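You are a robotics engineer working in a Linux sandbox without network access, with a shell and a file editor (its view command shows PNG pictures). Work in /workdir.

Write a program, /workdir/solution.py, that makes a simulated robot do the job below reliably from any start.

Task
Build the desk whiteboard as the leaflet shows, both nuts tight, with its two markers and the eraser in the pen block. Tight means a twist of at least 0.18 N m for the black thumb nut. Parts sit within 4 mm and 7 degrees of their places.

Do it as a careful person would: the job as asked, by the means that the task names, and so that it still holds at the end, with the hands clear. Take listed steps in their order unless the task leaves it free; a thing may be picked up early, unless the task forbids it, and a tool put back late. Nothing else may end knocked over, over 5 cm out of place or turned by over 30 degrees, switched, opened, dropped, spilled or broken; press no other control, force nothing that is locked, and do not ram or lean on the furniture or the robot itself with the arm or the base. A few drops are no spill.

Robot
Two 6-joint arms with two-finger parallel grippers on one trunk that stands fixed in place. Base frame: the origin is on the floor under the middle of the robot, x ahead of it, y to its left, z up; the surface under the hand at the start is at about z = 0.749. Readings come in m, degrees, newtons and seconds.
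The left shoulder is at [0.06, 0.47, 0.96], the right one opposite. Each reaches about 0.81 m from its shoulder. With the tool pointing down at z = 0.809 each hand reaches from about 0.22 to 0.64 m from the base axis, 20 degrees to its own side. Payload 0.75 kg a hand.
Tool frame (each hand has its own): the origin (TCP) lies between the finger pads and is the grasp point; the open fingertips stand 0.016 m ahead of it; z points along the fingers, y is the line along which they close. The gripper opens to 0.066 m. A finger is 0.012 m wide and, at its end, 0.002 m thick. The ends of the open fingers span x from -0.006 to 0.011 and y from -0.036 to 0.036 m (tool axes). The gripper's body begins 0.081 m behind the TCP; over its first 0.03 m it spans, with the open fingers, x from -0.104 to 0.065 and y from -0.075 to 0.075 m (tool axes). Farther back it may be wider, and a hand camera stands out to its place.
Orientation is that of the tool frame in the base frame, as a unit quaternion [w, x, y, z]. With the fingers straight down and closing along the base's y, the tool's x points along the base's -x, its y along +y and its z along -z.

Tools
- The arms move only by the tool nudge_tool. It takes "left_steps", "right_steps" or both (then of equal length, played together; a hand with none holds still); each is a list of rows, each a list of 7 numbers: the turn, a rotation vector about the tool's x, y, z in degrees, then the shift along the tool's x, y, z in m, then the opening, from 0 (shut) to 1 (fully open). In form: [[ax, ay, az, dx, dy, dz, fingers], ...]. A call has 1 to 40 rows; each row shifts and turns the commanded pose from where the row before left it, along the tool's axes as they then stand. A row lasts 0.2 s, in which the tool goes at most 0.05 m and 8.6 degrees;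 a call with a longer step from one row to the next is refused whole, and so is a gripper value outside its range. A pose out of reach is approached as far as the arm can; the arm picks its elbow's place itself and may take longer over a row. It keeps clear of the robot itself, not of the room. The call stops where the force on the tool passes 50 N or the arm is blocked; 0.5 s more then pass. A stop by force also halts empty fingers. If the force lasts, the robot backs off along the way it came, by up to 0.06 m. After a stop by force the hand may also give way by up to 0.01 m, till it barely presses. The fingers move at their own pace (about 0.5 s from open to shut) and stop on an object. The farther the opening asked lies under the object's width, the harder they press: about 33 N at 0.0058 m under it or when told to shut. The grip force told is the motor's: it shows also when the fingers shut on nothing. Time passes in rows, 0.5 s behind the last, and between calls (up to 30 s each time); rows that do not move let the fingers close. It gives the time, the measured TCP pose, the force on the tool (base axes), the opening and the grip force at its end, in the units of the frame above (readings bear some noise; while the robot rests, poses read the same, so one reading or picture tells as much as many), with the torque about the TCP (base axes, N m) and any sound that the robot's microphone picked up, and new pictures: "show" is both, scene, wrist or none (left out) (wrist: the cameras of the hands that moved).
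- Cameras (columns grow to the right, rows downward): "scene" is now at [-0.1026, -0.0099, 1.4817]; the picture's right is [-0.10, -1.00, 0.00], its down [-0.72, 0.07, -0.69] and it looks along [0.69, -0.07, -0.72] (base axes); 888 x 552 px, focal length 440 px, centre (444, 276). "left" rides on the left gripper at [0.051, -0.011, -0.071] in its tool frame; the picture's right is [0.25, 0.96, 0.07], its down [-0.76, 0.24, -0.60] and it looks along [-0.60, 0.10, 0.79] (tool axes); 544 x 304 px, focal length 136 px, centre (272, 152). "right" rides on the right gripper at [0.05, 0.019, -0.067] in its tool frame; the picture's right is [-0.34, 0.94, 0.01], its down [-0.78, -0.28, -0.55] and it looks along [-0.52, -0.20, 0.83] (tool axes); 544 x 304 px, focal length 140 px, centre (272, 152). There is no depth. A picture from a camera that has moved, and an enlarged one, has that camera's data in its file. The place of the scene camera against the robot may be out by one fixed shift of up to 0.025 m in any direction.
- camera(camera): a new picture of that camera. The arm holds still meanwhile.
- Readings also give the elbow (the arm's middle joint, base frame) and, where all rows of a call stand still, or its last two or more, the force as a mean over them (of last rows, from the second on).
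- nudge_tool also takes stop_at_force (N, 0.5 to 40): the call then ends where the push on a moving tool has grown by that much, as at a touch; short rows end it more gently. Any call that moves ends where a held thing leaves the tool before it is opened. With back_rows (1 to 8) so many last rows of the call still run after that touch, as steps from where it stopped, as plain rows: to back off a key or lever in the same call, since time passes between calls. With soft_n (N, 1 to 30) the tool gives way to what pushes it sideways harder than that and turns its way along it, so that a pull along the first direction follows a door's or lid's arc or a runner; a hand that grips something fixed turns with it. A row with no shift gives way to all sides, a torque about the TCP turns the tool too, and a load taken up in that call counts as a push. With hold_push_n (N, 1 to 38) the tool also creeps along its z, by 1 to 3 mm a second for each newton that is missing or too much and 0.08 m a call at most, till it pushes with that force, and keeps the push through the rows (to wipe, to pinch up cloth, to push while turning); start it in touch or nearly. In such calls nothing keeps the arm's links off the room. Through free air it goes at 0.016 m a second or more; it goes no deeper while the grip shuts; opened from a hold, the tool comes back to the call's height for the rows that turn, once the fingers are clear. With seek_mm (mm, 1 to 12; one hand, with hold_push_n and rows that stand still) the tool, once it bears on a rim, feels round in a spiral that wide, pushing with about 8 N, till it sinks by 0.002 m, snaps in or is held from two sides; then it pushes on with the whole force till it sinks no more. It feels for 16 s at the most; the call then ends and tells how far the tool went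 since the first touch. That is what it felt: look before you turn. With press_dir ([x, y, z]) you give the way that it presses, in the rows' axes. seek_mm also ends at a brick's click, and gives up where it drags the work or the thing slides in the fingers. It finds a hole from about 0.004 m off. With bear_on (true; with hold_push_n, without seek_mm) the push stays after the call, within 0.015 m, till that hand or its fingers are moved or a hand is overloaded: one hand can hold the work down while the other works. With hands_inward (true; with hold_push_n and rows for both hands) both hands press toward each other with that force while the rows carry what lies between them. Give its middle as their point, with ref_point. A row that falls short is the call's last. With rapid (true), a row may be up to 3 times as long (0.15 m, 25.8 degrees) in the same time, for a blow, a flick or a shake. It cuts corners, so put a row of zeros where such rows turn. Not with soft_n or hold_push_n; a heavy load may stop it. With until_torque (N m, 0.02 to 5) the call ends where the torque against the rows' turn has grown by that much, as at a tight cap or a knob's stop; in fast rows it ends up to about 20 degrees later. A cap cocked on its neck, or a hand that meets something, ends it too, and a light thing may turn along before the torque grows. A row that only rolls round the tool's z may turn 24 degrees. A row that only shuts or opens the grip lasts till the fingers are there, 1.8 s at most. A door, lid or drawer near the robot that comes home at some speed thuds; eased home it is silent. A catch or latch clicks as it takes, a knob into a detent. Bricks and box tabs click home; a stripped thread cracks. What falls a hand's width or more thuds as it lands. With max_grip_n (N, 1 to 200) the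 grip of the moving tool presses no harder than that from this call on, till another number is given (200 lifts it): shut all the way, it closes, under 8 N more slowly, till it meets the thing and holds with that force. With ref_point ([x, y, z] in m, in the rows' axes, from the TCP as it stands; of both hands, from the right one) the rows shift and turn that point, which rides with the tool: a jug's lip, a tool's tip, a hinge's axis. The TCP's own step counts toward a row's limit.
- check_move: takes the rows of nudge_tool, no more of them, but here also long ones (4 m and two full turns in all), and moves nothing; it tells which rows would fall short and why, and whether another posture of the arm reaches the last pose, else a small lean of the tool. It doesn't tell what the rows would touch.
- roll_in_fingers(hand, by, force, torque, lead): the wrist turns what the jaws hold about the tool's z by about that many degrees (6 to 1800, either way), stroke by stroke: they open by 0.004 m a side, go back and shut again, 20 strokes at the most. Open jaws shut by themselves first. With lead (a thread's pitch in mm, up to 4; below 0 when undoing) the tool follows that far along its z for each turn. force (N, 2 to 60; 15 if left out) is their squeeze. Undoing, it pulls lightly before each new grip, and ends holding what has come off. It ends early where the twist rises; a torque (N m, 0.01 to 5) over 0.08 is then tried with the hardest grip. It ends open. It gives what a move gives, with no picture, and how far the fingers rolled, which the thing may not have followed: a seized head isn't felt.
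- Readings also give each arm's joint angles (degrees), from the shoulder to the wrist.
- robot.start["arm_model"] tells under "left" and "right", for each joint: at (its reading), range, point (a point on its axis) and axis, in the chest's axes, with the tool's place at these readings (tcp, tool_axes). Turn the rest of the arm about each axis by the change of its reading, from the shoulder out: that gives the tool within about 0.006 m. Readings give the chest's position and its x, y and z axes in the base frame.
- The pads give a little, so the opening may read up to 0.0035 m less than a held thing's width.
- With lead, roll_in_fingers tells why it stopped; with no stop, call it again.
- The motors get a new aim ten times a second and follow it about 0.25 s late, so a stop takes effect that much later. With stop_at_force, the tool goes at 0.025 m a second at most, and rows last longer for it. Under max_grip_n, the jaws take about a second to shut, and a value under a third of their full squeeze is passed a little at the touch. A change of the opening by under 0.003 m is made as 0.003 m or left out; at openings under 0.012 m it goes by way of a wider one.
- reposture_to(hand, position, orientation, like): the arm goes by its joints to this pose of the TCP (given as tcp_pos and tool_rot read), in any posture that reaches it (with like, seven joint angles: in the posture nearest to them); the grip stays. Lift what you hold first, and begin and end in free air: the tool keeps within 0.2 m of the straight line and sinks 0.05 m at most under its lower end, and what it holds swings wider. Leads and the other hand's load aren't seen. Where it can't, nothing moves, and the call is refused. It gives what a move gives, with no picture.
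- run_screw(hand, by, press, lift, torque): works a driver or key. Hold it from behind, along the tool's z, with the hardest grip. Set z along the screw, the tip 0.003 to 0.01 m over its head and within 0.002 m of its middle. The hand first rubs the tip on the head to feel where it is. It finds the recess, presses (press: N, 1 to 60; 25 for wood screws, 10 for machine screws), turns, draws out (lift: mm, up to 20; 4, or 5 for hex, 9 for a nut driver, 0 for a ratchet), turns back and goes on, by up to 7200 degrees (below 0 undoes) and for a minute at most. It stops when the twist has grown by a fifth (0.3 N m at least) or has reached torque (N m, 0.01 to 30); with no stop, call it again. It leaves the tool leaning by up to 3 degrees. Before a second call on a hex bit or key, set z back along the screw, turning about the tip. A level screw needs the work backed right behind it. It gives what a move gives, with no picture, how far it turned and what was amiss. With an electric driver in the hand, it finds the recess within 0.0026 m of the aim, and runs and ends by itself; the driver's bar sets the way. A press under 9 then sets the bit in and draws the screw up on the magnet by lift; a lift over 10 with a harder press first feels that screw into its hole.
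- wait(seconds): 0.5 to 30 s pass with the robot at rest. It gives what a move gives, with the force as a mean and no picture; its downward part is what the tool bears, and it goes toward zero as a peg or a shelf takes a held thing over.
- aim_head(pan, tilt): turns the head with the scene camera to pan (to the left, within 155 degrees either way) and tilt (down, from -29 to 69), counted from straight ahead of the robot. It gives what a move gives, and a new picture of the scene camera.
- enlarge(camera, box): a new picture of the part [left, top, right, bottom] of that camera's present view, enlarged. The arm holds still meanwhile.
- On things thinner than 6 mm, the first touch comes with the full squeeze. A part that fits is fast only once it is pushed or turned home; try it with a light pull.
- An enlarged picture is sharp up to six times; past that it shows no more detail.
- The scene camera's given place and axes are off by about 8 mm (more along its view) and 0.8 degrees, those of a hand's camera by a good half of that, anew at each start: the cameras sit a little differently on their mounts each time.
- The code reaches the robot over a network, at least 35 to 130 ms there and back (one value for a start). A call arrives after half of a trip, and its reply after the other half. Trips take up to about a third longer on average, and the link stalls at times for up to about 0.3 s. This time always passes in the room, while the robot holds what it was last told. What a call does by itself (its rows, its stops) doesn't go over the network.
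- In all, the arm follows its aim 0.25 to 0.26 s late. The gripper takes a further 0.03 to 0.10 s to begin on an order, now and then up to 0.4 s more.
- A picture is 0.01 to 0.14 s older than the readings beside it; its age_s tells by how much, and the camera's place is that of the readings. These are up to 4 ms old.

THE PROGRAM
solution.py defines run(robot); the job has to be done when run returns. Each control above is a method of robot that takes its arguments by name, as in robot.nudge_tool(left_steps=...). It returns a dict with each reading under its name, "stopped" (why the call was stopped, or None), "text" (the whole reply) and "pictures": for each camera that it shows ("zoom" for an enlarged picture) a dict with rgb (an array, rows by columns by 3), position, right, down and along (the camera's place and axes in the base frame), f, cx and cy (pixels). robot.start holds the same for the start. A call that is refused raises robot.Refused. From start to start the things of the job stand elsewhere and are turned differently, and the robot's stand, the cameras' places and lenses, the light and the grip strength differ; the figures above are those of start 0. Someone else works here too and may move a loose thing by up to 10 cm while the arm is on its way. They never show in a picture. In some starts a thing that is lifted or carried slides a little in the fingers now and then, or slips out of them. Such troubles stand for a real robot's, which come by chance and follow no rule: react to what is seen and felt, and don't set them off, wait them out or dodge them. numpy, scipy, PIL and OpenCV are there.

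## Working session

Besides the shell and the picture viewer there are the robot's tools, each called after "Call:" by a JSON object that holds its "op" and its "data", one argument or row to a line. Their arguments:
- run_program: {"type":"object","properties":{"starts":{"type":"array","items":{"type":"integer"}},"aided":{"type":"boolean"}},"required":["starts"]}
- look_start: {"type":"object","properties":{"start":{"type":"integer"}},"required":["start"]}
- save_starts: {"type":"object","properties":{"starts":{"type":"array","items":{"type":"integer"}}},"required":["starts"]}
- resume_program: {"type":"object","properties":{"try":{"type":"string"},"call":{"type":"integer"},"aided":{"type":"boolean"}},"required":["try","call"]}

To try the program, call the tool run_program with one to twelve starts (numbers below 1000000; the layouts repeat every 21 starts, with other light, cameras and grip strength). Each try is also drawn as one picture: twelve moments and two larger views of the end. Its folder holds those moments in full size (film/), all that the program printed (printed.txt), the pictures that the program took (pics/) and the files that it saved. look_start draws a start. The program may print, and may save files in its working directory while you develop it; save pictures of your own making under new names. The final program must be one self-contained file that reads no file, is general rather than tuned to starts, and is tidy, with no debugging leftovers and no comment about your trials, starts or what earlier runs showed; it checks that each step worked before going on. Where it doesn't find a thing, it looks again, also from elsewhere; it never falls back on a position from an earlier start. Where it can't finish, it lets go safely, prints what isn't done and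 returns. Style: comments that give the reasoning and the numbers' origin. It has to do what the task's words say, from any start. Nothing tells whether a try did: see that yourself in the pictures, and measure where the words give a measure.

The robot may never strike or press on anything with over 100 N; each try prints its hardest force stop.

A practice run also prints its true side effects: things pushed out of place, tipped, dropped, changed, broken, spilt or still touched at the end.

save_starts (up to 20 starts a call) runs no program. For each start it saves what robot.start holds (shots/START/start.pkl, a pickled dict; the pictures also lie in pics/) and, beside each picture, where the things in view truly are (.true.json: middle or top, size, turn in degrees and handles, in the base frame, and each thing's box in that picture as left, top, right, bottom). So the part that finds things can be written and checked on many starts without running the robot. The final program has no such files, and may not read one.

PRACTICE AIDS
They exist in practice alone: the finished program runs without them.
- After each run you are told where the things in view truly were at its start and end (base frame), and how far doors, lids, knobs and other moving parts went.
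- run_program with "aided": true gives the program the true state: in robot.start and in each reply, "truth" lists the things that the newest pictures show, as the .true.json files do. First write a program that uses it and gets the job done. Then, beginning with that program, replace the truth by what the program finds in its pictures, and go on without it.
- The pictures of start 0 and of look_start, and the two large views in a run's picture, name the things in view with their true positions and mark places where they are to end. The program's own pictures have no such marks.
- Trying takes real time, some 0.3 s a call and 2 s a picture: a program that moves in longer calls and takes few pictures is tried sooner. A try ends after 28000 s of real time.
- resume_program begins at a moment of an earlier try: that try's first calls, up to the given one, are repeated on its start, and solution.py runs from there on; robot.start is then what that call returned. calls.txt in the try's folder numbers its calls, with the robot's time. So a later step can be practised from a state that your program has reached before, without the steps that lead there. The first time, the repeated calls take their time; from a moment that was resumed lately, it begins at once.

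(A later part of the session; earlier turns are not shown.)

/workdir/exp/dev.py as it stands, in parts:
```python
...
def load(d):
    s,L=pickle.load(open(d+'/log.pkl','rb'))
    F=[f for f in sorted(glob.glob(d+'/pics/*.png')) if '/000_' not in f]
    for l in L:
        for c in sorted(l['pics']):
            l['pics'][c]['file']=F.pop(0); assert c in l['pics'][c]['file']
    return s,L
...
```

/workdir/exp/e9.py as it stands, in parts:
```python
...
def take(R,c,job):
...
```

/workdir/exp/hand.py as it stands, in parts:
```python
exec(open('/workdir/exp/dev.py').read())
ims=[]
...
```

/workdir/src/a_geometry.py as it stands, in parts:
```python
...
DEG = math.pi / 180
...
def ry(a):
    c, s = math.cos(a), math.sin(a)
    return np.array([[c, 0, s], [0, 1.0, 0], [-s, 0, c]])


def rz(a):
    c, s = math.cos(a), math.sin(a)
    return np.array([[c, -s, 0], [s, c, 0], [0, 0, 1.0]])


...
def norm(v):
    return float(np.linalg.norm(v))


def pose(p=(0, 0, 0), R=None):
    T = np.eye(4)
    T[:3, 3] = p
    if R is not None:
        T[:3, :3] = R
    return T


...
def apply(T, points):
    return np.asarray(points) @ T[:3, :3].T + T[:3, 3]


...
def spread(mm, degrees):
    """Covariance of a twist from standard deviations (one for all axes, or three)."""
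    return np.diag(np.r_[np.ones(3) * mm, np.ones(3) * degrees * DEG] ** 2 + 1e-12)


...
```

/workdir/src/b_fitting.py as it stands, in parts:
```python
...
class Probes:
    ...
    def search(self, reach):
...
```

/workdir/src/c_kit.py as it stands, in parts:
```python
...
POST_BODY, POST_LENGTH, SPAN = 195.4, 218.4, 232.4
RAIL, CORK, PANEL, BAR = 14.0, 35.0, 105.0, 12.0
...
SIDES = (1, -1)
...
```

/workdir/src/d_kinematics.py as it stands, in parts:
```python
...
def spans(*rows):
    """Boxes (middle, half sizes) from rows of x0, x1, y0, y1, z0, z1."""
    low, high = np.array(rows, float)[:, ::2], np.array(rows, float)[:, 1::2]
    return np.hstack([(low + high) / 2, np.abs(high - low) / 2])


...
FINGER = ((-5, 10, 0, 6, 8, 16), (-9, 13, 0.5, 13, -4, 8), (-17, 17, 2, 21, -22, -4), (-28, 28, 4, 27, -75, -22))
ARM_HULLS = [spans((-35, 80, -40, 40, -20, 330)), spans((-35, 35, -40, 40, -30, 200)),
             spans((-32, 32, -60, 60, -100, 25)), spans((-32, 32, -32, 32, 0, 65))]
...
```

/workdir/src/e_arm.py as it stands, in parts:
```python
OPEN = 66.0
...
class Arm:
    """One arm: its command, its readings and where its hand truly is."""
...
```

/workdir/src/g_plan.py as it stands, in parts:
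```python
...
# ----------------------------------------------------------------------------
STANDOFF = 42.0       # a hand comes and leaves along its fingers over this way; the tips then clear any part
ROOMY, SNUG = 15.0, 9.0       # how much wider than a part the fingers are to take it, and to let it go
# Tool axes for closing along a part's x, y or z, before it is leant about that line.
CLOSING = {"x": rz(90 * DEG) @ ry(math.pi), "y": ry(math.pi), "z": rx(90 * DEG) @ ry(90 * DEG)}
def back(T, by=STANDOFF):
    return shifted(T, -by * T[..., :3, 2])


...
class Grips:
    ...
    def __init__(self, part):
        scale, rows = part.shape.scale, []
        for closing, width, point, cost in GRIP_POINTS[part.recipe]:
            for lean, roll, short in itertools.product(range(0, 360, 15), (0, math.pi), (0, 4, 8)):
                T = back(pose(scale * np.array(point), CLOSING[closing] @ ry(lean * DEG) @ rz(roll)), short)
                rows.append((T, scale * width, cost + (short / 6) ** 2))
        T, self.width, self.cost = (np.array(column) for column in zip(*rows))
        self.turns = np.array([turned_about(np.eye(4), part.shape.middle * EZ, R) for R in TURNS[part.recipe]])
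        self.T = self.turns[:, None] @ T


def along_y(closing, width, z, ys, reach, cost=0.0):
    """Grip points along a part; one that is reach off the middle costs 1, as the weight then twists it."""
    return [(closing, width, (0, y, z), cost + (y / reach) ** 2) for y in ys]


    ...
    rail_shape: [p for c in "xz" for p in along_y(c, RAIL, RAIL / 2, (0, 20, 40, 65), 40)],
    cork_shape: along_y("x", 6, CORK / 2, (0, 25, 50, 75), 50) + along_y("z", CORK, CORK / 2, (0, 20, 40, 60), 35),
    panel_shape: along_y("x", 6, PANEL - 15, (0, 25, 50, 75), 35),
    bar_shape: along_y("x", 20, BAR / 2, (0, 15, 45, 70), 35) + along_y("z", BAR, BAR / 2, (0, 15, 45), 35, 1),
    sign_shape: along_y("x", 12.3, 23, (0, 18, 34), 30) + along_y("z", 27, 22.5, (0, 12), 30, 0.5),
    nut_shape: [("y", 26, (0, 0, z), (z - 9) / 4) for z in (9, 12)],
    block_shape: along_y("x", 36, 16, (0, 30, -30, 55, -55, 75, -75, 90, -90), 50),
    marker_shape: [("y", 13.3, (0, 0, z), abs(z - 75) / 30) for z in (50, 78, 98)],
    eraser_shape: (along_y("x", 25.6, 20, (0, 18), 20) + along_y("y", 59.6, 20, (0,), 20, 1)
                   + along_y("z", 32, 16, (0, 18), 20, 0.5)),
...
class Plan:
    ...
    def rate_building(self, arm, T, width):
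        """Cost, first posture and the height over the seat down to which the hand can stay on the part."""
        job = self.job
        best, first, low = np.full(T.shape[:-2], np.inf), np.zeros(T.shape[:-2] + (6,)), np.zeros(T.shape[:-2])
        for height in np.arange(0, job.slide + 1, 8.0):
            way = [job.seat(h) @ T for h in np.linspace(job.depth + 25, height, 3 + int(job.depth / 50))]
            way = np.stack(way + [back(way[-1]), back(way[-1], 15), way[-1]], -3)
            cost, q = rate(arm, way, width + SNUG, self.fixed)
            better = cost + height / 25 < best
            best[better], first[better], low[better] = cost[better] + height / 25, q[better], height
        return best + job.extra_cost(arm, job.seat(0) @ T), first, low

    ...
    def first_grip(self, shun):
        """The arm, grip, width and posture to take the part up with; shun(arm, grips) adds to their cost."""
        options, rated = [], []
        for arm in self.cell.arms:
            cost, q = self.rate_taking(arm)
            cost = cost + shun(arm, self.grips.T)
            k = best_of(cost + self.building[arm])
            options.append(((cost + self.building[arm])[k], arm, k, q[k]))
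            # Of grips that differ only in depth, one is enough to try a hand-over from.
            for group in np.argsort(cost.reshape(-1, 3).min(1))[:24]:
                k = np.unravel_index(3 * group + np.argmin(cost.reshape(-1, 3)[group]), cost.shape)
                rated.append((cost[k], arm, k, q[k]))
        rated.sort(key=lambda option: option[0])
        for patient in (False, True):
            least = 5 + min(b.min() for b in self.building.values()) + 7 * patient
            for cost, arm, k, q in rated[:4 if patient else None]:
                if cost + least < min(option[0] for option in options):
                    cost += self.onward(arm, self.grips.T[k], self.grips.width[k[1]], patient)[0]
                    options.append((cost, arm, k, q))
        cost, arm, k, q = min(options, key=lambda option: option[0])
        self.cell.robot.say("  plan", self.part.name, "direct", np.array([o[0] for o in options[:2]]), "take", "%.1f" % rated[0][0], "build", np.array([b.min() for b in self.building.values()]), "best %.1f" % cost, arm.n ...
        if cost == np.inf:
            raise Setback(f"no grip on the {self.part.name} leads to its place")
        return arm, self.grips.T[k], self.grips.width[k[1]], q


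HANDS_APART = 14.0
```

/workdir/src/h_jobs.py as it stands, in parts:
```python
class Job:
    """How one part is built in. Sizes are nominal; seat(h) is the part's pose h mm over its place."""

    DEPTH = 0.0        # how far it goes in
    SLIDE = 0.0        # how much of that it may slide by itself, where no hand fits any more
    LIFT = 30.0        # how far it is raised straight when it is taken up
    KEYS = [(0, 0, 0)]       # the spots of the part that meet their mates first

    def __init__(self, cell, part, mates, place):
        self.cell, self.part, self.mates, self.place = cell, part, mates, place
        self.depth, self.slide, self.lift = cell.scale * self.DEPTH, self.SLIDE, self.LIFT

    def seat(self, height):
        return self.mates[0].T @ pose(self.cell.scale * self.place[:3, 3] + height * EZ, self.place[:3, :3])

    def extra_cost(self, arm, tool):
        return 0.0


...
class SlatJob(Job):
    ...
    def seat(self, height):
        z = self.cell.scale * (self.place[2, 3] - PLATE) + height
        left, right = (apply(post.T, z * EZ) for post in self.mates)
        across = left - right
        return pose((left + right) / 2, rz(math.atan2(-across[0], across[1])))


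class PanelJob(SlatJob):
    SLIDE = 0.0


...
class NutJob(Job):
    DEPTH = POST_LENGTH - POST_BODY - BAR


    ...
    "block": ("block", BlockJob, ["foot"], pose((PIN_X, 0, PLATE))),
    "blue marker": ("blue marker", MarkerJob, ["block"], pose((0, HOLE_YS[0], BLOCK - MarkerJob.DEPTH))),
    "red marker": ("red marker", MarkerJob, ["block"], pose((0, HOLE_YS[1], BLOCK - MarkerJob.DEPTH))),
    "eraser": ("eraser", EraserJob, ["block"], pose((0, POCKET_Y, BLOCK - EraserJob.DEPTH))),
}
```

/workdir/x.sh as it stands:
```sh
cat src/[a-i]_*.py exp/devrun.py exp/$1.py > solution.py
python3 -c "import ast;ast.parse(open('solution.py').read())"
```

View /workdir/v/p.png

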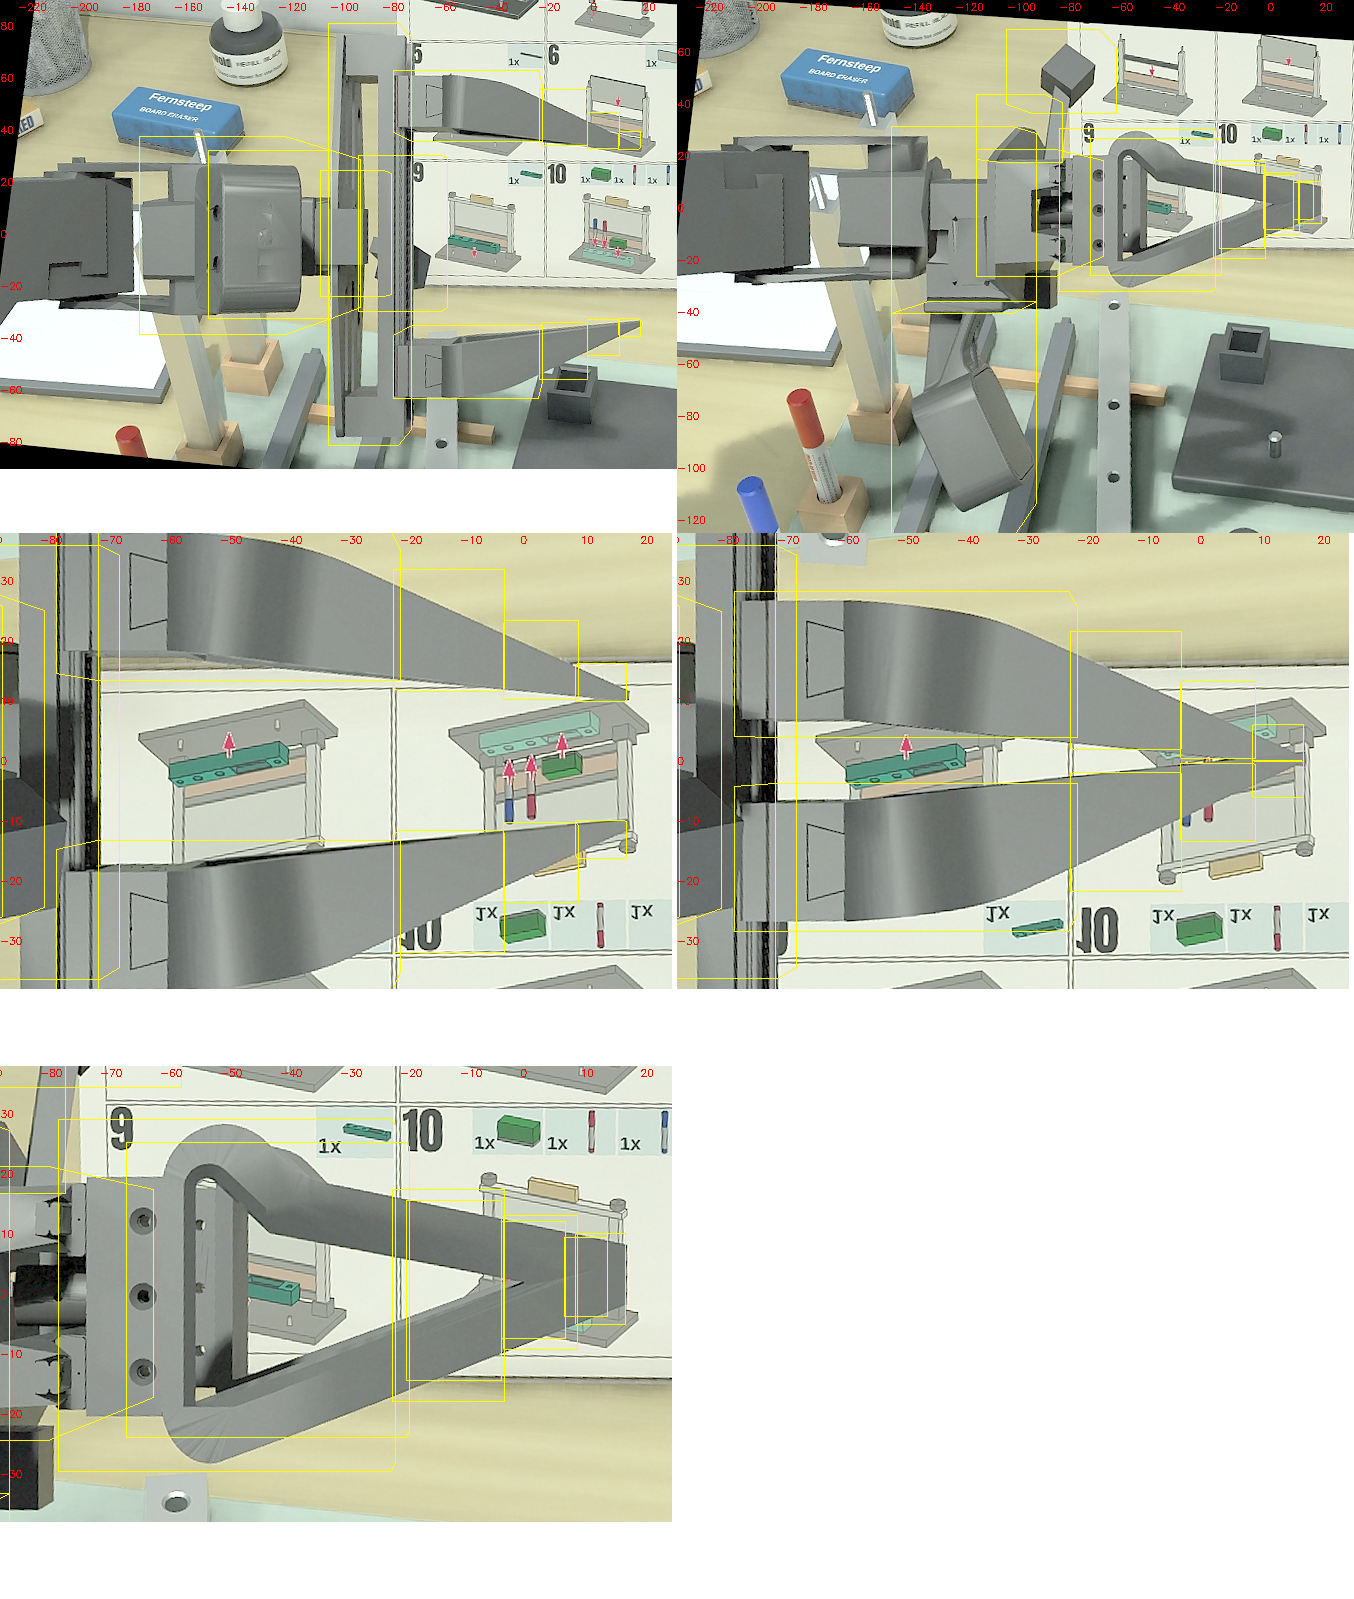

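```bash
cd /workdir && export OMP_NUM_THREADS=1
python3 - <<'EOF'
exec(open('/workdir/exp/dev.py').read())
M=[]
for d in glob.glob('shots/*/start.pkl'):
    class R: start=pickle.load(open(d,'rb'))
    M+=[Arm(R,h).mount[:3,3] for h in ('left','right')]
print(np.min(M,0),np.max(M,0))
s=open('src/d_kinematics.py').read()
a=s.index('PALM = ');b=s.index('ARM_HULLS')
s=s[:a]+'''PALM = spans((-21, 21, -77, 77, -100, -73), (-37, 31, -30, 30, -140, -84), (-115, -37, -25, 25, -140, -94),
             (38, 68, -32, 32, -94, -62), (18, 42, -22, 22, -105, -78))
FINGER = ((-6, 10, 0, 4.5, 8, 16), (-10, 12, 0.5, 10, -4, 8), (-16, 16, 2, 18.5, -22, -4),
          (-20, 19, 4, 24, -36, -22), (-27, 27, 5, 27, -75, -36))
PAD = np.array([2.5, 0, 12])       # the fingers taper: they pinch with this patch at their tips
'''+s[b:]
open('src/d_kinematics.py','w').write(s)
s=open('src/g_plan.py').read()
s=s.replace('''(0, math.pi), (0, 4, 8)):
                T = back(pose(scale * np.array(point), CLOSING[closing] @ ry(lean * DEG) @ rz(roll)), short)
                rows.append((T, scale * width, cost + (short / 6) ** 2))''','''(0, math.pi)):
                T = pose(scale * np.array(point), CLOSING[closing] @ ry(lean * DEG) @ rz(roll)) @ pose(-PAD)
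                rows.append((T, scale * width, cost))''').replace("for lean, roll, short in","for lean, roll in")
s=s.replace('''            # Of grips that differ only in depth, one is enough to try a hand-over from.
            for group in np.argsort(cost.reshape(-1, 3).min(1))[:24]:
                k = np.unravel_index(3 * group + np.argmin(cost.reshape(-1, 3)[group]), cost.shape)
                rated.append((cost[k], arm, k, q[k]))
''','''            rated += [(cost[k], arm, k, q[k]) for k in zip(*np.nonzero(np.isfinite(cost)))]
''').replace("rated[:4 if patient else None]","rated[:4 if patient else 30]")
s=s.replace('''        for patient in (False, True):
            least = 5 +''','''        for patient in (False, True) if self.job.CHANGES_HANDS else ():
            least = 6.5 +''')
s=s.replace('''along_y("x", 6, CORK / 2, (0, 25, 50, 75), 50)''','''along_y("x", 6, CORK - 11, (0, 25, 50, 75, 105), 50)''')
s=s.replace('PANEL - 15','PANEL - 11').replace('12.3, 23,','12.3, 25,').replace('[("y", 26, (0, 0, z), (z - 9) / 4) for z in (9, 12)]','[("y", 26, (0, 0, 9.5), 0)]').replace('"x", 36, 16,','"x", 36, 18,').replace('25.6, 20,','25.6, 22,').replace('59.6, 20,','59.6, 22,')
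s=s.replace("return best + job.extra_cost(arm, job.seat(0) @ T), first, low","return best, first, low")
s=s.replace("cost, q = rate(arm, way, width + SNUG, self.fixed)","cost, q = job.rate(arm, way, np.minimum(width + SNUG, OPEN), self.fixed)")
s=s.replace("STANDOFF = 42.0 ","STANDOFF = 36.0 ")
s=s.replace('''        for height in np.arange(0, job.slide + 1, 8.0):
            way = [job.seat(h) @ T for h in np.linspace(job.depth + 25, height, 3 + int(job.depth / 50))]
''','''        for height in np.arange(0, job.slide + 1, 8.0):
            way = [job.seat(h) @ T for h in np.linspace(job.depth + HOVER, height, 3 + int(job.depth / 50))]
''').replace("HANDS_APART = 14.0\n","").replace("ROOMY, SNUG =","HOVER = 30.0          # a part is brought this high over where it goes in, and measured there\nHANDS_APART = 14.0\nROOMY, SNUG =").rstrip()+"\n"
open('src/g_plan.py','w').write(s)
s=open('src/h_jobs.py').read()
s=s.replace('''    def extra_cost(self, arm, tool):
        return 0.0
''','''    def rate(self, arm, ways, gaps, fixed):
        return rate(arm, ways, gaps, fixed)

    def keys(self, T):
        return apply(T, self.cell.scale * np.array(self.KEYS, float))

    def height(self):
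        """How high the part's highest key is over its seat."""
        return (self.keys(self.part.T) - self.keys(self.seat(0)))[:, 2].max()

    def sideways(self):
        """How far its keys are off their way in, as a share of what the lead-ins take."""
        miss = (self.keys(self.part.T) - self.keys(self.seat(self.height()))) @ self.cell.foot.T[:3, :2]
        return np.linalg.norm(miss / self.LEAD_IN, axis=1).max()

    def loose_mates(self):
        """The parts that take this one, with how far they may have moved since they were last measured."""
        return {m: spread([0.1, 0.1, 0.2], 0.25) if m.recipe is post_shape else spread([0.6, 0.6, 0.3], 0.15)
                for m in self.mates if m is not self.cell.foot}
''').replace('''    KEYS = [(0, 0, 0)] ''','''    LEAD_IN = (1.0, 1.0)     # how near, along the foot's x and y, its keys have to come
    PRESS = 8.0        # the command goes this far past the seat; the arm gives about 0.7 N for each mm
    CHANGES_HANDS = True
    KEYS = [(0, 0, 0)] ''')
s=s.replace('''class PanelJob(SlatJob):
    SLIDE = 0.0''','''class PanelJob(SlatJob):
    SLIDE = 32.0''')
s=s.replace('''    DEPTH = POST_LENGTH - POST_BODY - BAR
''','''    DEPTH, CHANGES_HANDS = POST_LENGTH - POST_BODY - BAR, False

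    def strokes(self, arm, ways, gaps, fixed):
        """Like rate, and from each of the 24 turns how many steps of 15 degrees the hand can swing clockwise."""
        results = []
        for flip in SIDES:
            cost, q = rate(arm, ways, gaps, fixed, (flip,))
            good = cost < 5
            good = good & np.roll(good, 1, 0) & (np.abs(q - np.roll(q, 1, 0)).max(-1) < 40 * DEG)
            steps = np.cumprod([np.roll(good, k, 0) for k in range(16)], axis=0).sum(0)
            results.append((np.where(steps > 1, 0.3 * cost + 30 / (steps + 0.1), np.inf), q, steps))
        first = results[0][0] <= results[1][0]
        return [np.where(first.T, a.T, b.T).T for a, b in zip(*results)]

    def rate(self, arm, ways, gaps, fixed):
        return self.strokes(arm, ways, gaps, fixed)[:2]
''')
a=s.index('    "eraser": (');e=s[a:s.index('}',a)];s=s.replace(e,'').replace('    "blue marker": (',e+'    "blue marker": (')
open('src/h_jobs.py','w').write(s)
EOF
sh x.sh p1; cat > all.sh <<'EOF'
export OMP_NUM_THREADS=1
echo ${@:-0 1 2 3 4 5 6 7 8 9 10 11 12 34 14 15 16 17 18 19} | tr ' ' '\n' | xargs -P2 -n1 python3 /workdir/exp/mock.py
EOF
time sh all.sh; for n in 0 1 2 3 4 5 6 7 8 9 10 11 12 34 14 15 16 17 18 19; do echo -n "$n: "; python3 - <<EOF
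import re
o=[]
for l in open('/tmp/mock$n/out.txt'):
    m=re.search(r'plan (.*) direct \[(.*)\] take (\S+) build \[(.*?)\] best (\S+) (\w)',l)
    if 'missing' in l: o.append('?')
    if m: o.append('%s %s%s%s'%(m[1][:3],m[6] if m[5]!='inf' else '',m[5],'' if m[5]!='inf' and float(m[5])<14 else '(t%s b%.0f)'%(m[3],min(map(float,m[4].split())))))
    elif 'missing' not in l: o.append(l[:100])
print(' '.join(o))
EOF
done
```

```text
[ 44.16 -20.66 -70.34] [ 58.52  20.56 -64.27]
b).first_grip(lambda a,T:0)
         ~~~~~~~~~~~~~~~~~~~~~~^^^^^^^^^^^^^^
  File "/workdir/solution.py", line 1395, in first_grip
    self.cell.robot.say("  plan", self.part.name, "direct", np.array([o[0] for o in options[:2]]), "take", "%.1f" % rated[0][0], "build", np.array([b.min() for b in self.building.values()]), "best %.1f" % cost, arm.name, self.grips.T[k][:3, 3], "z", self.grips.T[k][:3, 2], "y", self.grips.T[k][:3, 1])  #DEV
                                                                                                                    ~~~~~^^^
IndexError: list index out of range

b).first_grip(lambda a,T:0)
         ~~~~~~~~~~~~~~~~~~~~~~^^^^^^^^^^^^^^
  File "/workdir/solution.py", line 1395, in first_grip
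    self.cell.robot.say("  plan", self.part.name, "direct", np.array([o[0] for o in options[:2]]), "take", "%.1f" % rated[0][0], "build", np.array([b.min() for b in self.building.values()]), "best %.1f" % cost, arm.name, self.grips.T[k][:3, 3], "z", self.grips.T[k][:3, 2], "y", self.grips.T[k][:3, 1])  #DEV
                                                                                                                    ~~~~~^^^
IndexError: list index out of range

b).first_grip(lambda a,T:0)
         ~~~~~~~~~~~~~~~~~~~~~~^^^^^^^^^^^^^^
  File "/workdir/solution.py", line 1395, in first_grip
    self.cell.robot.say("  plan", self.part.name, "direct", np.array([o[0] for o in options[:2]]), "take", "%.1f" % rated[0][0], "build", np.array([b.min() for b in self.building.values()]), "best %.1f" % cost, arm.name, self.grips.T[k][:3, 3], "z", self.grips.T[k][:3, 2], "y", self.grips.T[k][:3, 1])  #DEV
                                                                                                                    ~~~~~^^^
IndexError: list index out of range

b).first_grip(lambda a,T:0)
         ~~~~~~~~~~~~~~~~~~~~~~^^^^^^^^^^^^^^
  File "/workdir/solution.py", line 1395, in first_grip
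    self.cell.robot.say("  plan", self.part.name, "direct", np.array([o[0] for o in options[:2]]), "take", "%.1f" % rated[0][0], "build", np.array([b.min() for b in self.building.values()]), "best %.1f" % cost, arm.name, self.grips.T[k][:3, 3], "z", self.grips.T[k][:3, 2], "y", self.grips.T[k][:3, 1])  #DEV
                                                                                                                    ~~~~~^^^
IndexError: list index out of range

b).first_grip(lambda a,T:0)
         ~~~~~~~~~~~~~~~~~~~~~~^^^^^^^^^^^^^^
  File "/workdir/solution.py", line 1395, in first_grip
    self.cell.robot.say("  plan", self.part.name, "direct", np.array([o[0] for o in options[:2]]), "take", "%.1f" % rated[0][0], "build", np.array([b.min() for b in self.building.values()]), "best %.1f" % cost, arm.name, self.grips.T[k][:3, 3], "z", self.grips.T[k][:3, 2], "y", self.grips.T[k][:3, 1])  #DEV
                                                                                                                    ~~~~~^^^
IndexError: list index out of range

b).first_grip(lambda a,T:0)
         ~~~~~~~~~~~~~~~~~~~~~~^^^^^^^^^^^^^^
  File "/workdir/solution.py", line 1395, in first_grip
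    self.cell.robot.say("  plan", self.part.name, "direct", np.array([o[0] for o in options[:2]]), "take", "%.1f" % rated[0][0], "build", np.array([b.min() for b in self.building.values()]), "best %.1f" % cost, arm.name, self.grips.T[k][:3, 3], "z", self.grips.T[k][:3, 2], "y", self.grips.T[k][:3, 1])  #DEV
                                                                                                                    ~~~~~^^^
IndexError: list index out of range

b).first_grip(lambda a,T:0)
         ~~~~~~~~~~~~~~~~~~~~~~^^^^^^^^^^^^^^
  File "/workdir/solution.py", line 1395, in first_grip
    self.cell.robot.say("  plan", self.part.name, "direct", np.array([o[0] for o in options[:2]]), "take", "%.1f" % rated[0][0], "build", np.array([b.min() for b in self.building.values()]), "best %.1f" % cost, arm.name, self.grips.T[k][:3, 3], "z", self.grips.T[k][:3, 2], "y", self.grips.T[k][:3, 1])  #DEV
                                                                                                                    ~~~~~^^^
IndexError: list index out of range

b).first_grip(lambda a,T:0)
         ~~~~~~~~~~~~~~~~~~~~~~^^^^^^^^^^^^^^
  File "/workdir/solution.py", line 1395, in first_grip
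    self.cell.robot.say("  plan", self.part.name, "direct", np.array([o[0] for o in options[:2]]), "take", "%.1f" % rated[0][0], "build", np.array([b.min() for b in self.building.values()]), "best %.1f" % cost, arm.name, self.grips.T[k][:3, 3], "z", self.grips.T[k][:3, 2], "y", self.grips.T[k][:3, 1])  #DEV
                                                                                                                    ~~~~~^^^
IndexError: list index out of range

b).first_grip(lambda a,T:0)
         ~~~~~~~~~~~~~~~~~~~~~~^^^^^^^^^^^^^^
  File "/workdir/solution.py", line 1395, in first_grip
    self.cell.robot.say("  plan", self.part.name, "direct", np.array([o[0] for o in options[:2]]), "take", "%.1f" % rated[0][0], "build", np.array([b.min() for b in self.building.values()]), "best %.1f" % cost, arm.name, self.grips.T[k][:3, 3], "z", self.grips.T[k][:3, 2], "y", self.grips.T[k][:3, 1])  #DEV
                                                                                                                    ~~~~~^^^
IndexError: list index out of range

b).first_grip(lambda a,T:0)
         ~~~~~~~~~~~~~~~~~~~~~~^^^^^^^^^^^^^^
  File "/workdir/solution.py", line 1395, in first_grip
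    self.cell.robot.say("  plan", self.part.name, "direct", np.array([o[0] for o in options[:2]]), "take", "%.1f" % rated[0][0], "build", np.array([b.min() for b in self.building.values()]), "best %.1f" % cost, arm.name, self.grips.T[k][:3, 3], "z", self.grips.T[k][:3, 2], "y", self.grips.T[k][:3, 1])  #DEV
                                                                                                                    ~~~~~^^^
IndexError: list index out of range

b).first_grip(lambda a,T:0)
         ~~~~~~~~~~~~~~~~~~~~~~^^^^^^^^^^^^^^
  File "/workdir/solution.py", line 1395, in first_grip
    self.cell.robot.say("  plan", self.part.name, "direct", np.array([o[0] for o in options[:2]]), "take", "%.1f" % rated[0][0], "build", np.array([b.min() for b in self.building.values()]), "best %.1f" % cost, arm.name, self.grips.T[k][:3, 3], "z", self.grips.T[k][:3, 2], "y", self.grips.T[k][:3, 1])  #DEV
                                                                                                                    ~~~~~^^^
IndexError: list index out of range

b).first_grip(lambda a,T:0)
         ~~~~~~~~~~~~~~~~~~~~~~^^^^^^^^^^^^^^
  File "/workdir/solution.py", line 1395, in first_grip
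    self.cell.robot.say("  plan", self.part.name, "direct", np.array([o[0] for o in options[:2]]), "take", "%.1f" % rated[0][0], "build", np.array([b.min() for b in self.building.values()]), "best %.1f" % cost, arm.name, self.grips.T[k][:3, 3], "z", self.grips.T[k][:3, 2], "y", self.grips.T[k][:3, 1])  #DEV
                                                                                                                    ~~~~~^^^
IndexError: list index out of range

b).first_grip(lambda a,T:0)
         ~~~~~~~~~~~~~~~~~~~~~~^^^^^^^^^^^^^^
  File "/workdir/solution.py", line 1395, in first_grip
    self.cell.robot.say("  plan", self.part.name, "direct", np.array([o[0] for o in options[:2]]), "take", "%.1f" % rated[0][0], "build", np.array([b.min() for b in self.building.values()]), "best %.1f" % cost, arm.name, self.grips.T[k][:3, 3], "z", self.grips.T[k][:3, 2], "y", self.grips.T[k][:3, 1])  #DEV
                                                                                                                    ~~~~~^^^
IndexError: list index out of range

0: pos l3.2 pos r3.5 rai l12.0 cor r11.9 rai l11.7 pan r3.8 bar r7.3 sig r3.4 nut inf(t2.0 b6) ? nut r7.4 blo l9.5 era r4.1 blu l1.8 red r3.4
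1: pos l14.8(t1.3 b1) pos l8.3 rai l12.7 cor r11.8 rai l12.7 pan r8.9 bar l11.2 sig r19.4(t0.9 b5) nut inf(t2.0 b15) nut r15.6(t2.7 b10) blo l12.5 era r5.7 blu l1.9 red l3.5
2: pos l2.9 pos l8.1 rai l12.7 cor r11.5 rai l10.4 pan r4.2 bar l9.6 ? [0 t0 w8 c8] Traceback (most recent call last):
   File "/workdir/solution.py", line 1589, in run
     try: main(R)
          ~~~~^^^
   File "/workdir/solution.py", line 1599, in main
     try: Plan(c,job).first_grip(lambda a,T:0)
          ~~~~~~~~~~~~~~~~~~~~~~^^^^^^^^^^^^^^
   File "/workdir/solution.py", line 1395, in first_grip
     self.cell.robot.say("  plan", self.part.name, "direct", np.array([o[0] for o in options[:2]]), "                                                                                                      IndexError: list index out of range
 

3: pos l1.7 pos l8.6 rai l12.6 cor r10.7 rai l10.4 pan r8.3 bar l3.2 sig r9.8 nut inf(t2.6 b5) ? [0 t0 w7 c7] Traceback (most recent call last):
   File "/workdir/solution.py", line 1589, in run
     try: main(R)
          ~~~~^^^
   File "/workdir/solution.py", line 1599, in main
     try: Plan(c,job).first_grip(lambda a,T:0)
          ~~~~~~~~~~~~~~~~~~~~~~^^^^^^^^^^^^^^
   File "/workdir/solution.py", line 1395, in first_grip
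     self.cell.robot.say("  plan", self.part.name, "direct", np.array([o[0] for o in options[:2]]), "                                                                                                      IndexError: list index out of range
 

4: pos l1.5 pos l1.8 rai l5.1 cor r10.3 rai l3.1 pan r7.4 bar l2.4 sig l2.5 nut l4.0 nut r21.0(t2.8 b11) blo l11.1 ? era l4.4 blu l1.7 red l1.9
5: pos l2.6 pos l8.1 rai l12.5 cor r12.0 rai l10.5 pan r11.8 bar l10.1 sig r16.2(t1.2 b2) nut inf(t1.5 b9) nut r9.2 blo l10.4 era r4.8 blu l1.8 red l2.5
6: pos l1.6 pos l5.0 rai l13.1 cor r12.4 rai l9.6 pan r8.4 bar l2.6 ? [0 t0 w4 c5] Traceback (most recent call last):
   File "/workdir/solution.py", line 1589, in run
     try: main(R)
          ~~~~^^^
   File "/workdir/solution.py", line 1599, in main
     try: Plan(c,job).first_grip(lambda a,T:0)
          ~~~~~~~~~~~~~~~~~~~~~~^^^^^^^^^^^^^^
   File "/workdir/solution.py", line 1395, in first_grip
     self.cell.robot.say("  plan", self.part.name, "direct", np.array([o[0] for o in options[:2]]), "                                                                                                      IndexError: list index out of range
 

7: pos l3.5 pos l8.4 rai l12.7 cor r11.4 rai l11.1 pan r11.2 bar l13.2 sig r10.7 nut inf(t1.6 b7) nut inf(t1.6 b15) blo l11.7 ? era r5.9 blu l1.8 red l3.0
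8: pos l8.2 pos l8.2 rai l9.5 cor r5.1 rai l9.4 pan r1.7 bar r3.1 sig r2.6 [0 t0 w8 c9] Traceback (most recent call last):
   File "/workdir/solution.py", line 1589, in run
     try: main(R)
          ~~~~^^^
   File "/workdir/solution.py", line 1599, in main
     try: Plan(c,job).first_grip(lambda a,T:0)
          ~~~~~~~~~~~~~~~~~~~~~~^^^^^^^^^^^^^^
   File "/workdir/solution.py", line 1395, in first_grip
     self.cell.robot.say("  plan", self.part.name, "direct", np.array([o[0] for o in options[:2]]), "                                                                                                      IndexError: list index out of range
 

9: pos l1.6 pos l8.2 rai l12.1 cor r12.4 rai l10.5 pan r5.2 bar l6.9 ? [0 t0 w9 c9] Traceback (most recent call last):
   File "/workdir/solution.py", line 1589, in run
     try: main(R)
          ~~~~^^^
   File "/workdir/solution.py", line 1599, in main
     try: Plan(c,job).first_grip(lambda a,T:0)
          ~~~~~~~~~~~~~~~~~~~~~~^^^^^^^^^^^^^^
   File "/workdir/solution.py", line 1395, in first_grip
     self.cell.robot.say("  plan", self.part.name, "direct", np.array([o[0] for o in options[:2]]), "                                                                                                      IndexError: list index out of range
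 

10: pos l1.7 pos l8.1 rai l12.1 cor r11.4 ? [0 t0 w7 c7] Traceback (most recent call last):
   File "/workdir/solution.py", line 1589, in run
     try: main(R)
          ~~~~^^^
   File "/workdir/solution.py", line 1599, in main
     try: Plan(c,job).first_grip(lambda a,T:0)
          ~~~~~~~~~~~~~~~~~~~~~~^^^^^^^^^^^^^^
   File "/workdir/solution.py", line 1395, in first_grip
     self.cell.robot.say("  plan", self.part.name, "direct", np.array([o[0] for o in options[:2]]), "                                                                                                      IndexError: list index out of range
 

11: pos l1.7 pos l8.1 rai l12.9 cor r13.0 rai l10.7 pan r7.3 bar l7.8 sig l12.5 nut inf(t1.6 b6) ? nut inf(t3.2 b5) [0 t0 w8 c8] Traceback (most recent call last):
   File "/workdir/solution.py", line 1589, in run
     try: main(R)
          ~~~~^^^
   File "/workdir/solution.py", line 1599, in main
     try: Plan(c,job).first_grip(lambda a,T:0)
          ~~~~~~~~~~~~~~~~~~~~~~^^^^^^^^^^^^^^
   File "/workdir/solution.py", line 1395, in first_grip
     self.cell.robot.say("  plan", self.part.name, "direct", np.array([o[0] for o in options[:2]]), "                                                                                                      IndexError: list index out of range
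 

12: pos l1.8 pos l8.3 [0 t0 w2 c2] Traceback (most recent call last):
   File "/workdir/solution.py", line 1589, in run
     try: main(R)
          ~~~~^^^
   File "/workdir/solution.py", line 1599, in main
     try: Plan(c,job).first_grip(lambda a,T:0)
          ~~~~~~~~~~~~~~~~~~~~~~^^^^^^^^^^^^^^
   File "/workdir/solution.py", line 1395, in first_grip
     self.cell.robot.say("  plan", self.part.name, "direct", np.array([o[0] for o in options[:2]]), "                                                                                                      IndexError: list index out of range
 

34: pos l2.4 pos l8.5 rai l12.0 cor r13.1 ? [0 t0 w7 c7] Traceback (most recent call last):
   File "/workdir/solution.py", line 1589, in run
     try: main(R)
          ~~~~^^^
   File "/workdir/solution.py", line 1599, in main
     try: Plan(c,job).first_grip(lambda a,T:0)
          ~~~~~~~~~~~~~~~~~~~~~~^^^^^^^^^^^^^^
   File "/workdir/solution.py", line 1395, in first_grip
     self.cell.robot.say("  plan", self.part.name, "direct", np.array([o[0] for o in options[:2]]), "                                                                                                      IndexError: list index out of range
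 

14: pos l15.5(t0.9 b1) pos l8.2 rai l13.0 cor r14.1(t3.9 b3) rai l10.8 pan r9.1 bar l10.7 sig r18.3(t0.9 b4) nut inf(t1.6 b15) ? [0 t0 w13 c13] Traceback (most recent call last):
   File "/workdir/solution.py", line 1589, in run
     try: main(R)
          ~~~~^^^
   File "/workdir/solution.py", line 1599, in main
     try: Plan(c,job).first_grip(lambda a,T:0)
          ~~~~~~~~~~~~~~~~~~~~~~^^^^^^^^^^^^^^
   File "/workdir/solution.py", line 1395, in first_grip
     self.cell.robot.say("  plan", self.part.name, "direct", np.array([o[0] for o in options[:2]]), "                                                                                                      IndexError: list index out of range
 

15: pos l1.7 pos l8.4 rai l12.8 cor r11.6 rai l11.0 pan r9.1 bar l2.8 sig r10.1 nut inf(t1.7 b5) nut inf(t1.5 b15) blo l9.9 era r6.0 blu l1.7 red l2.3
16: pos l2.1 pos l2.3 rai l12.7 cor r11.4 rai l5.5 pan r8.1 bar l3.0 sig l3.7 nut inf(t1.5 b2) nut inf(t2.3 b15) blo l12.1 era r6.2 blu l1.7 red l2.0
17: pos l10.1 pos l8.3 rai l13.7 cor r12.6 rai l10.4 pan r4.5 bar l9.7 sig r3.0 ? [0 t0 w11 c11] Traceback (most recent call last):
   File "/workdir/solution.py", line 1589, in run
     try: main(R)
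          ~~~~^^^
   File "/workdir/solution.py", line 1599, in main
     try: Plan(c,job).first_grip(lambda a,T:0)
          ~~~~~~~~~~~~~~~~~~~~~~^^^^^^^^^^^^^^
   File "/workdir/solution.py", line 1395, in first_grip
     self.cell.robot.say("  plan", self.part.name, "direct", np.array([o[0] for o in options[:2]]), "                                                                                                      IndexError: list index out of range
 

18: pos l1.5 pos l8.1 rai l12.6 cor r12.2 rai l10.6 pan r4.9 bar l10.5 ? [0 t0 w10 c11] Traceback (most recent call last):
   File "/workdir/solution.py", line 1589, in run
     try: main(R)
          ~~~~^^^
   File "/workdir/solution.py", line 1599, in main
     try: Plan(c,job).first_grip(lambda a,T:0)
          ~~~~~~~~~~~~~~~~~~~~~~^^^^^^^^^^^^^^
   File "/workdir/solution.py", line 1395, in first_grip
     self.cell.robot.say("  plan", self.part.name, "direct", np.array([o[0] for o in options[:2]]), "                                                                                                      IndexError: list index out of range
 

19: pos l15.9(t2.4 b2) pos l8.2 rai l13.0 cor r14.7(t2.0 b3) rai l10.2 pan r4.7 bar l10.2 sig r4.4 nut inf(t1.4 b16) ? [0 t0 w9 c10] Traceback (most recent call last):
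   File "/workdir/solution.py", line 1589, in run
     try: main(R)
          ~~~~^^^
   File "/workdir/solution.py", line 1599, in main
     try: Plan(c,job).first_grip(lambda a,T:0)
          ~~~~~~~~~~~~~~~~~~~~~~^^^^^^^^^^^^^^
   File "/workdir/solution.py", line 1395, in first_grip
     self.cell.robot.say("  plan", self.part.name, "direct", np.array([o[0] for o in options[:2]]), "                                                                                                      IndexError: list index out of range
 

real	1m25.585s
user	2m35.289s
sys	0m12.870s
```

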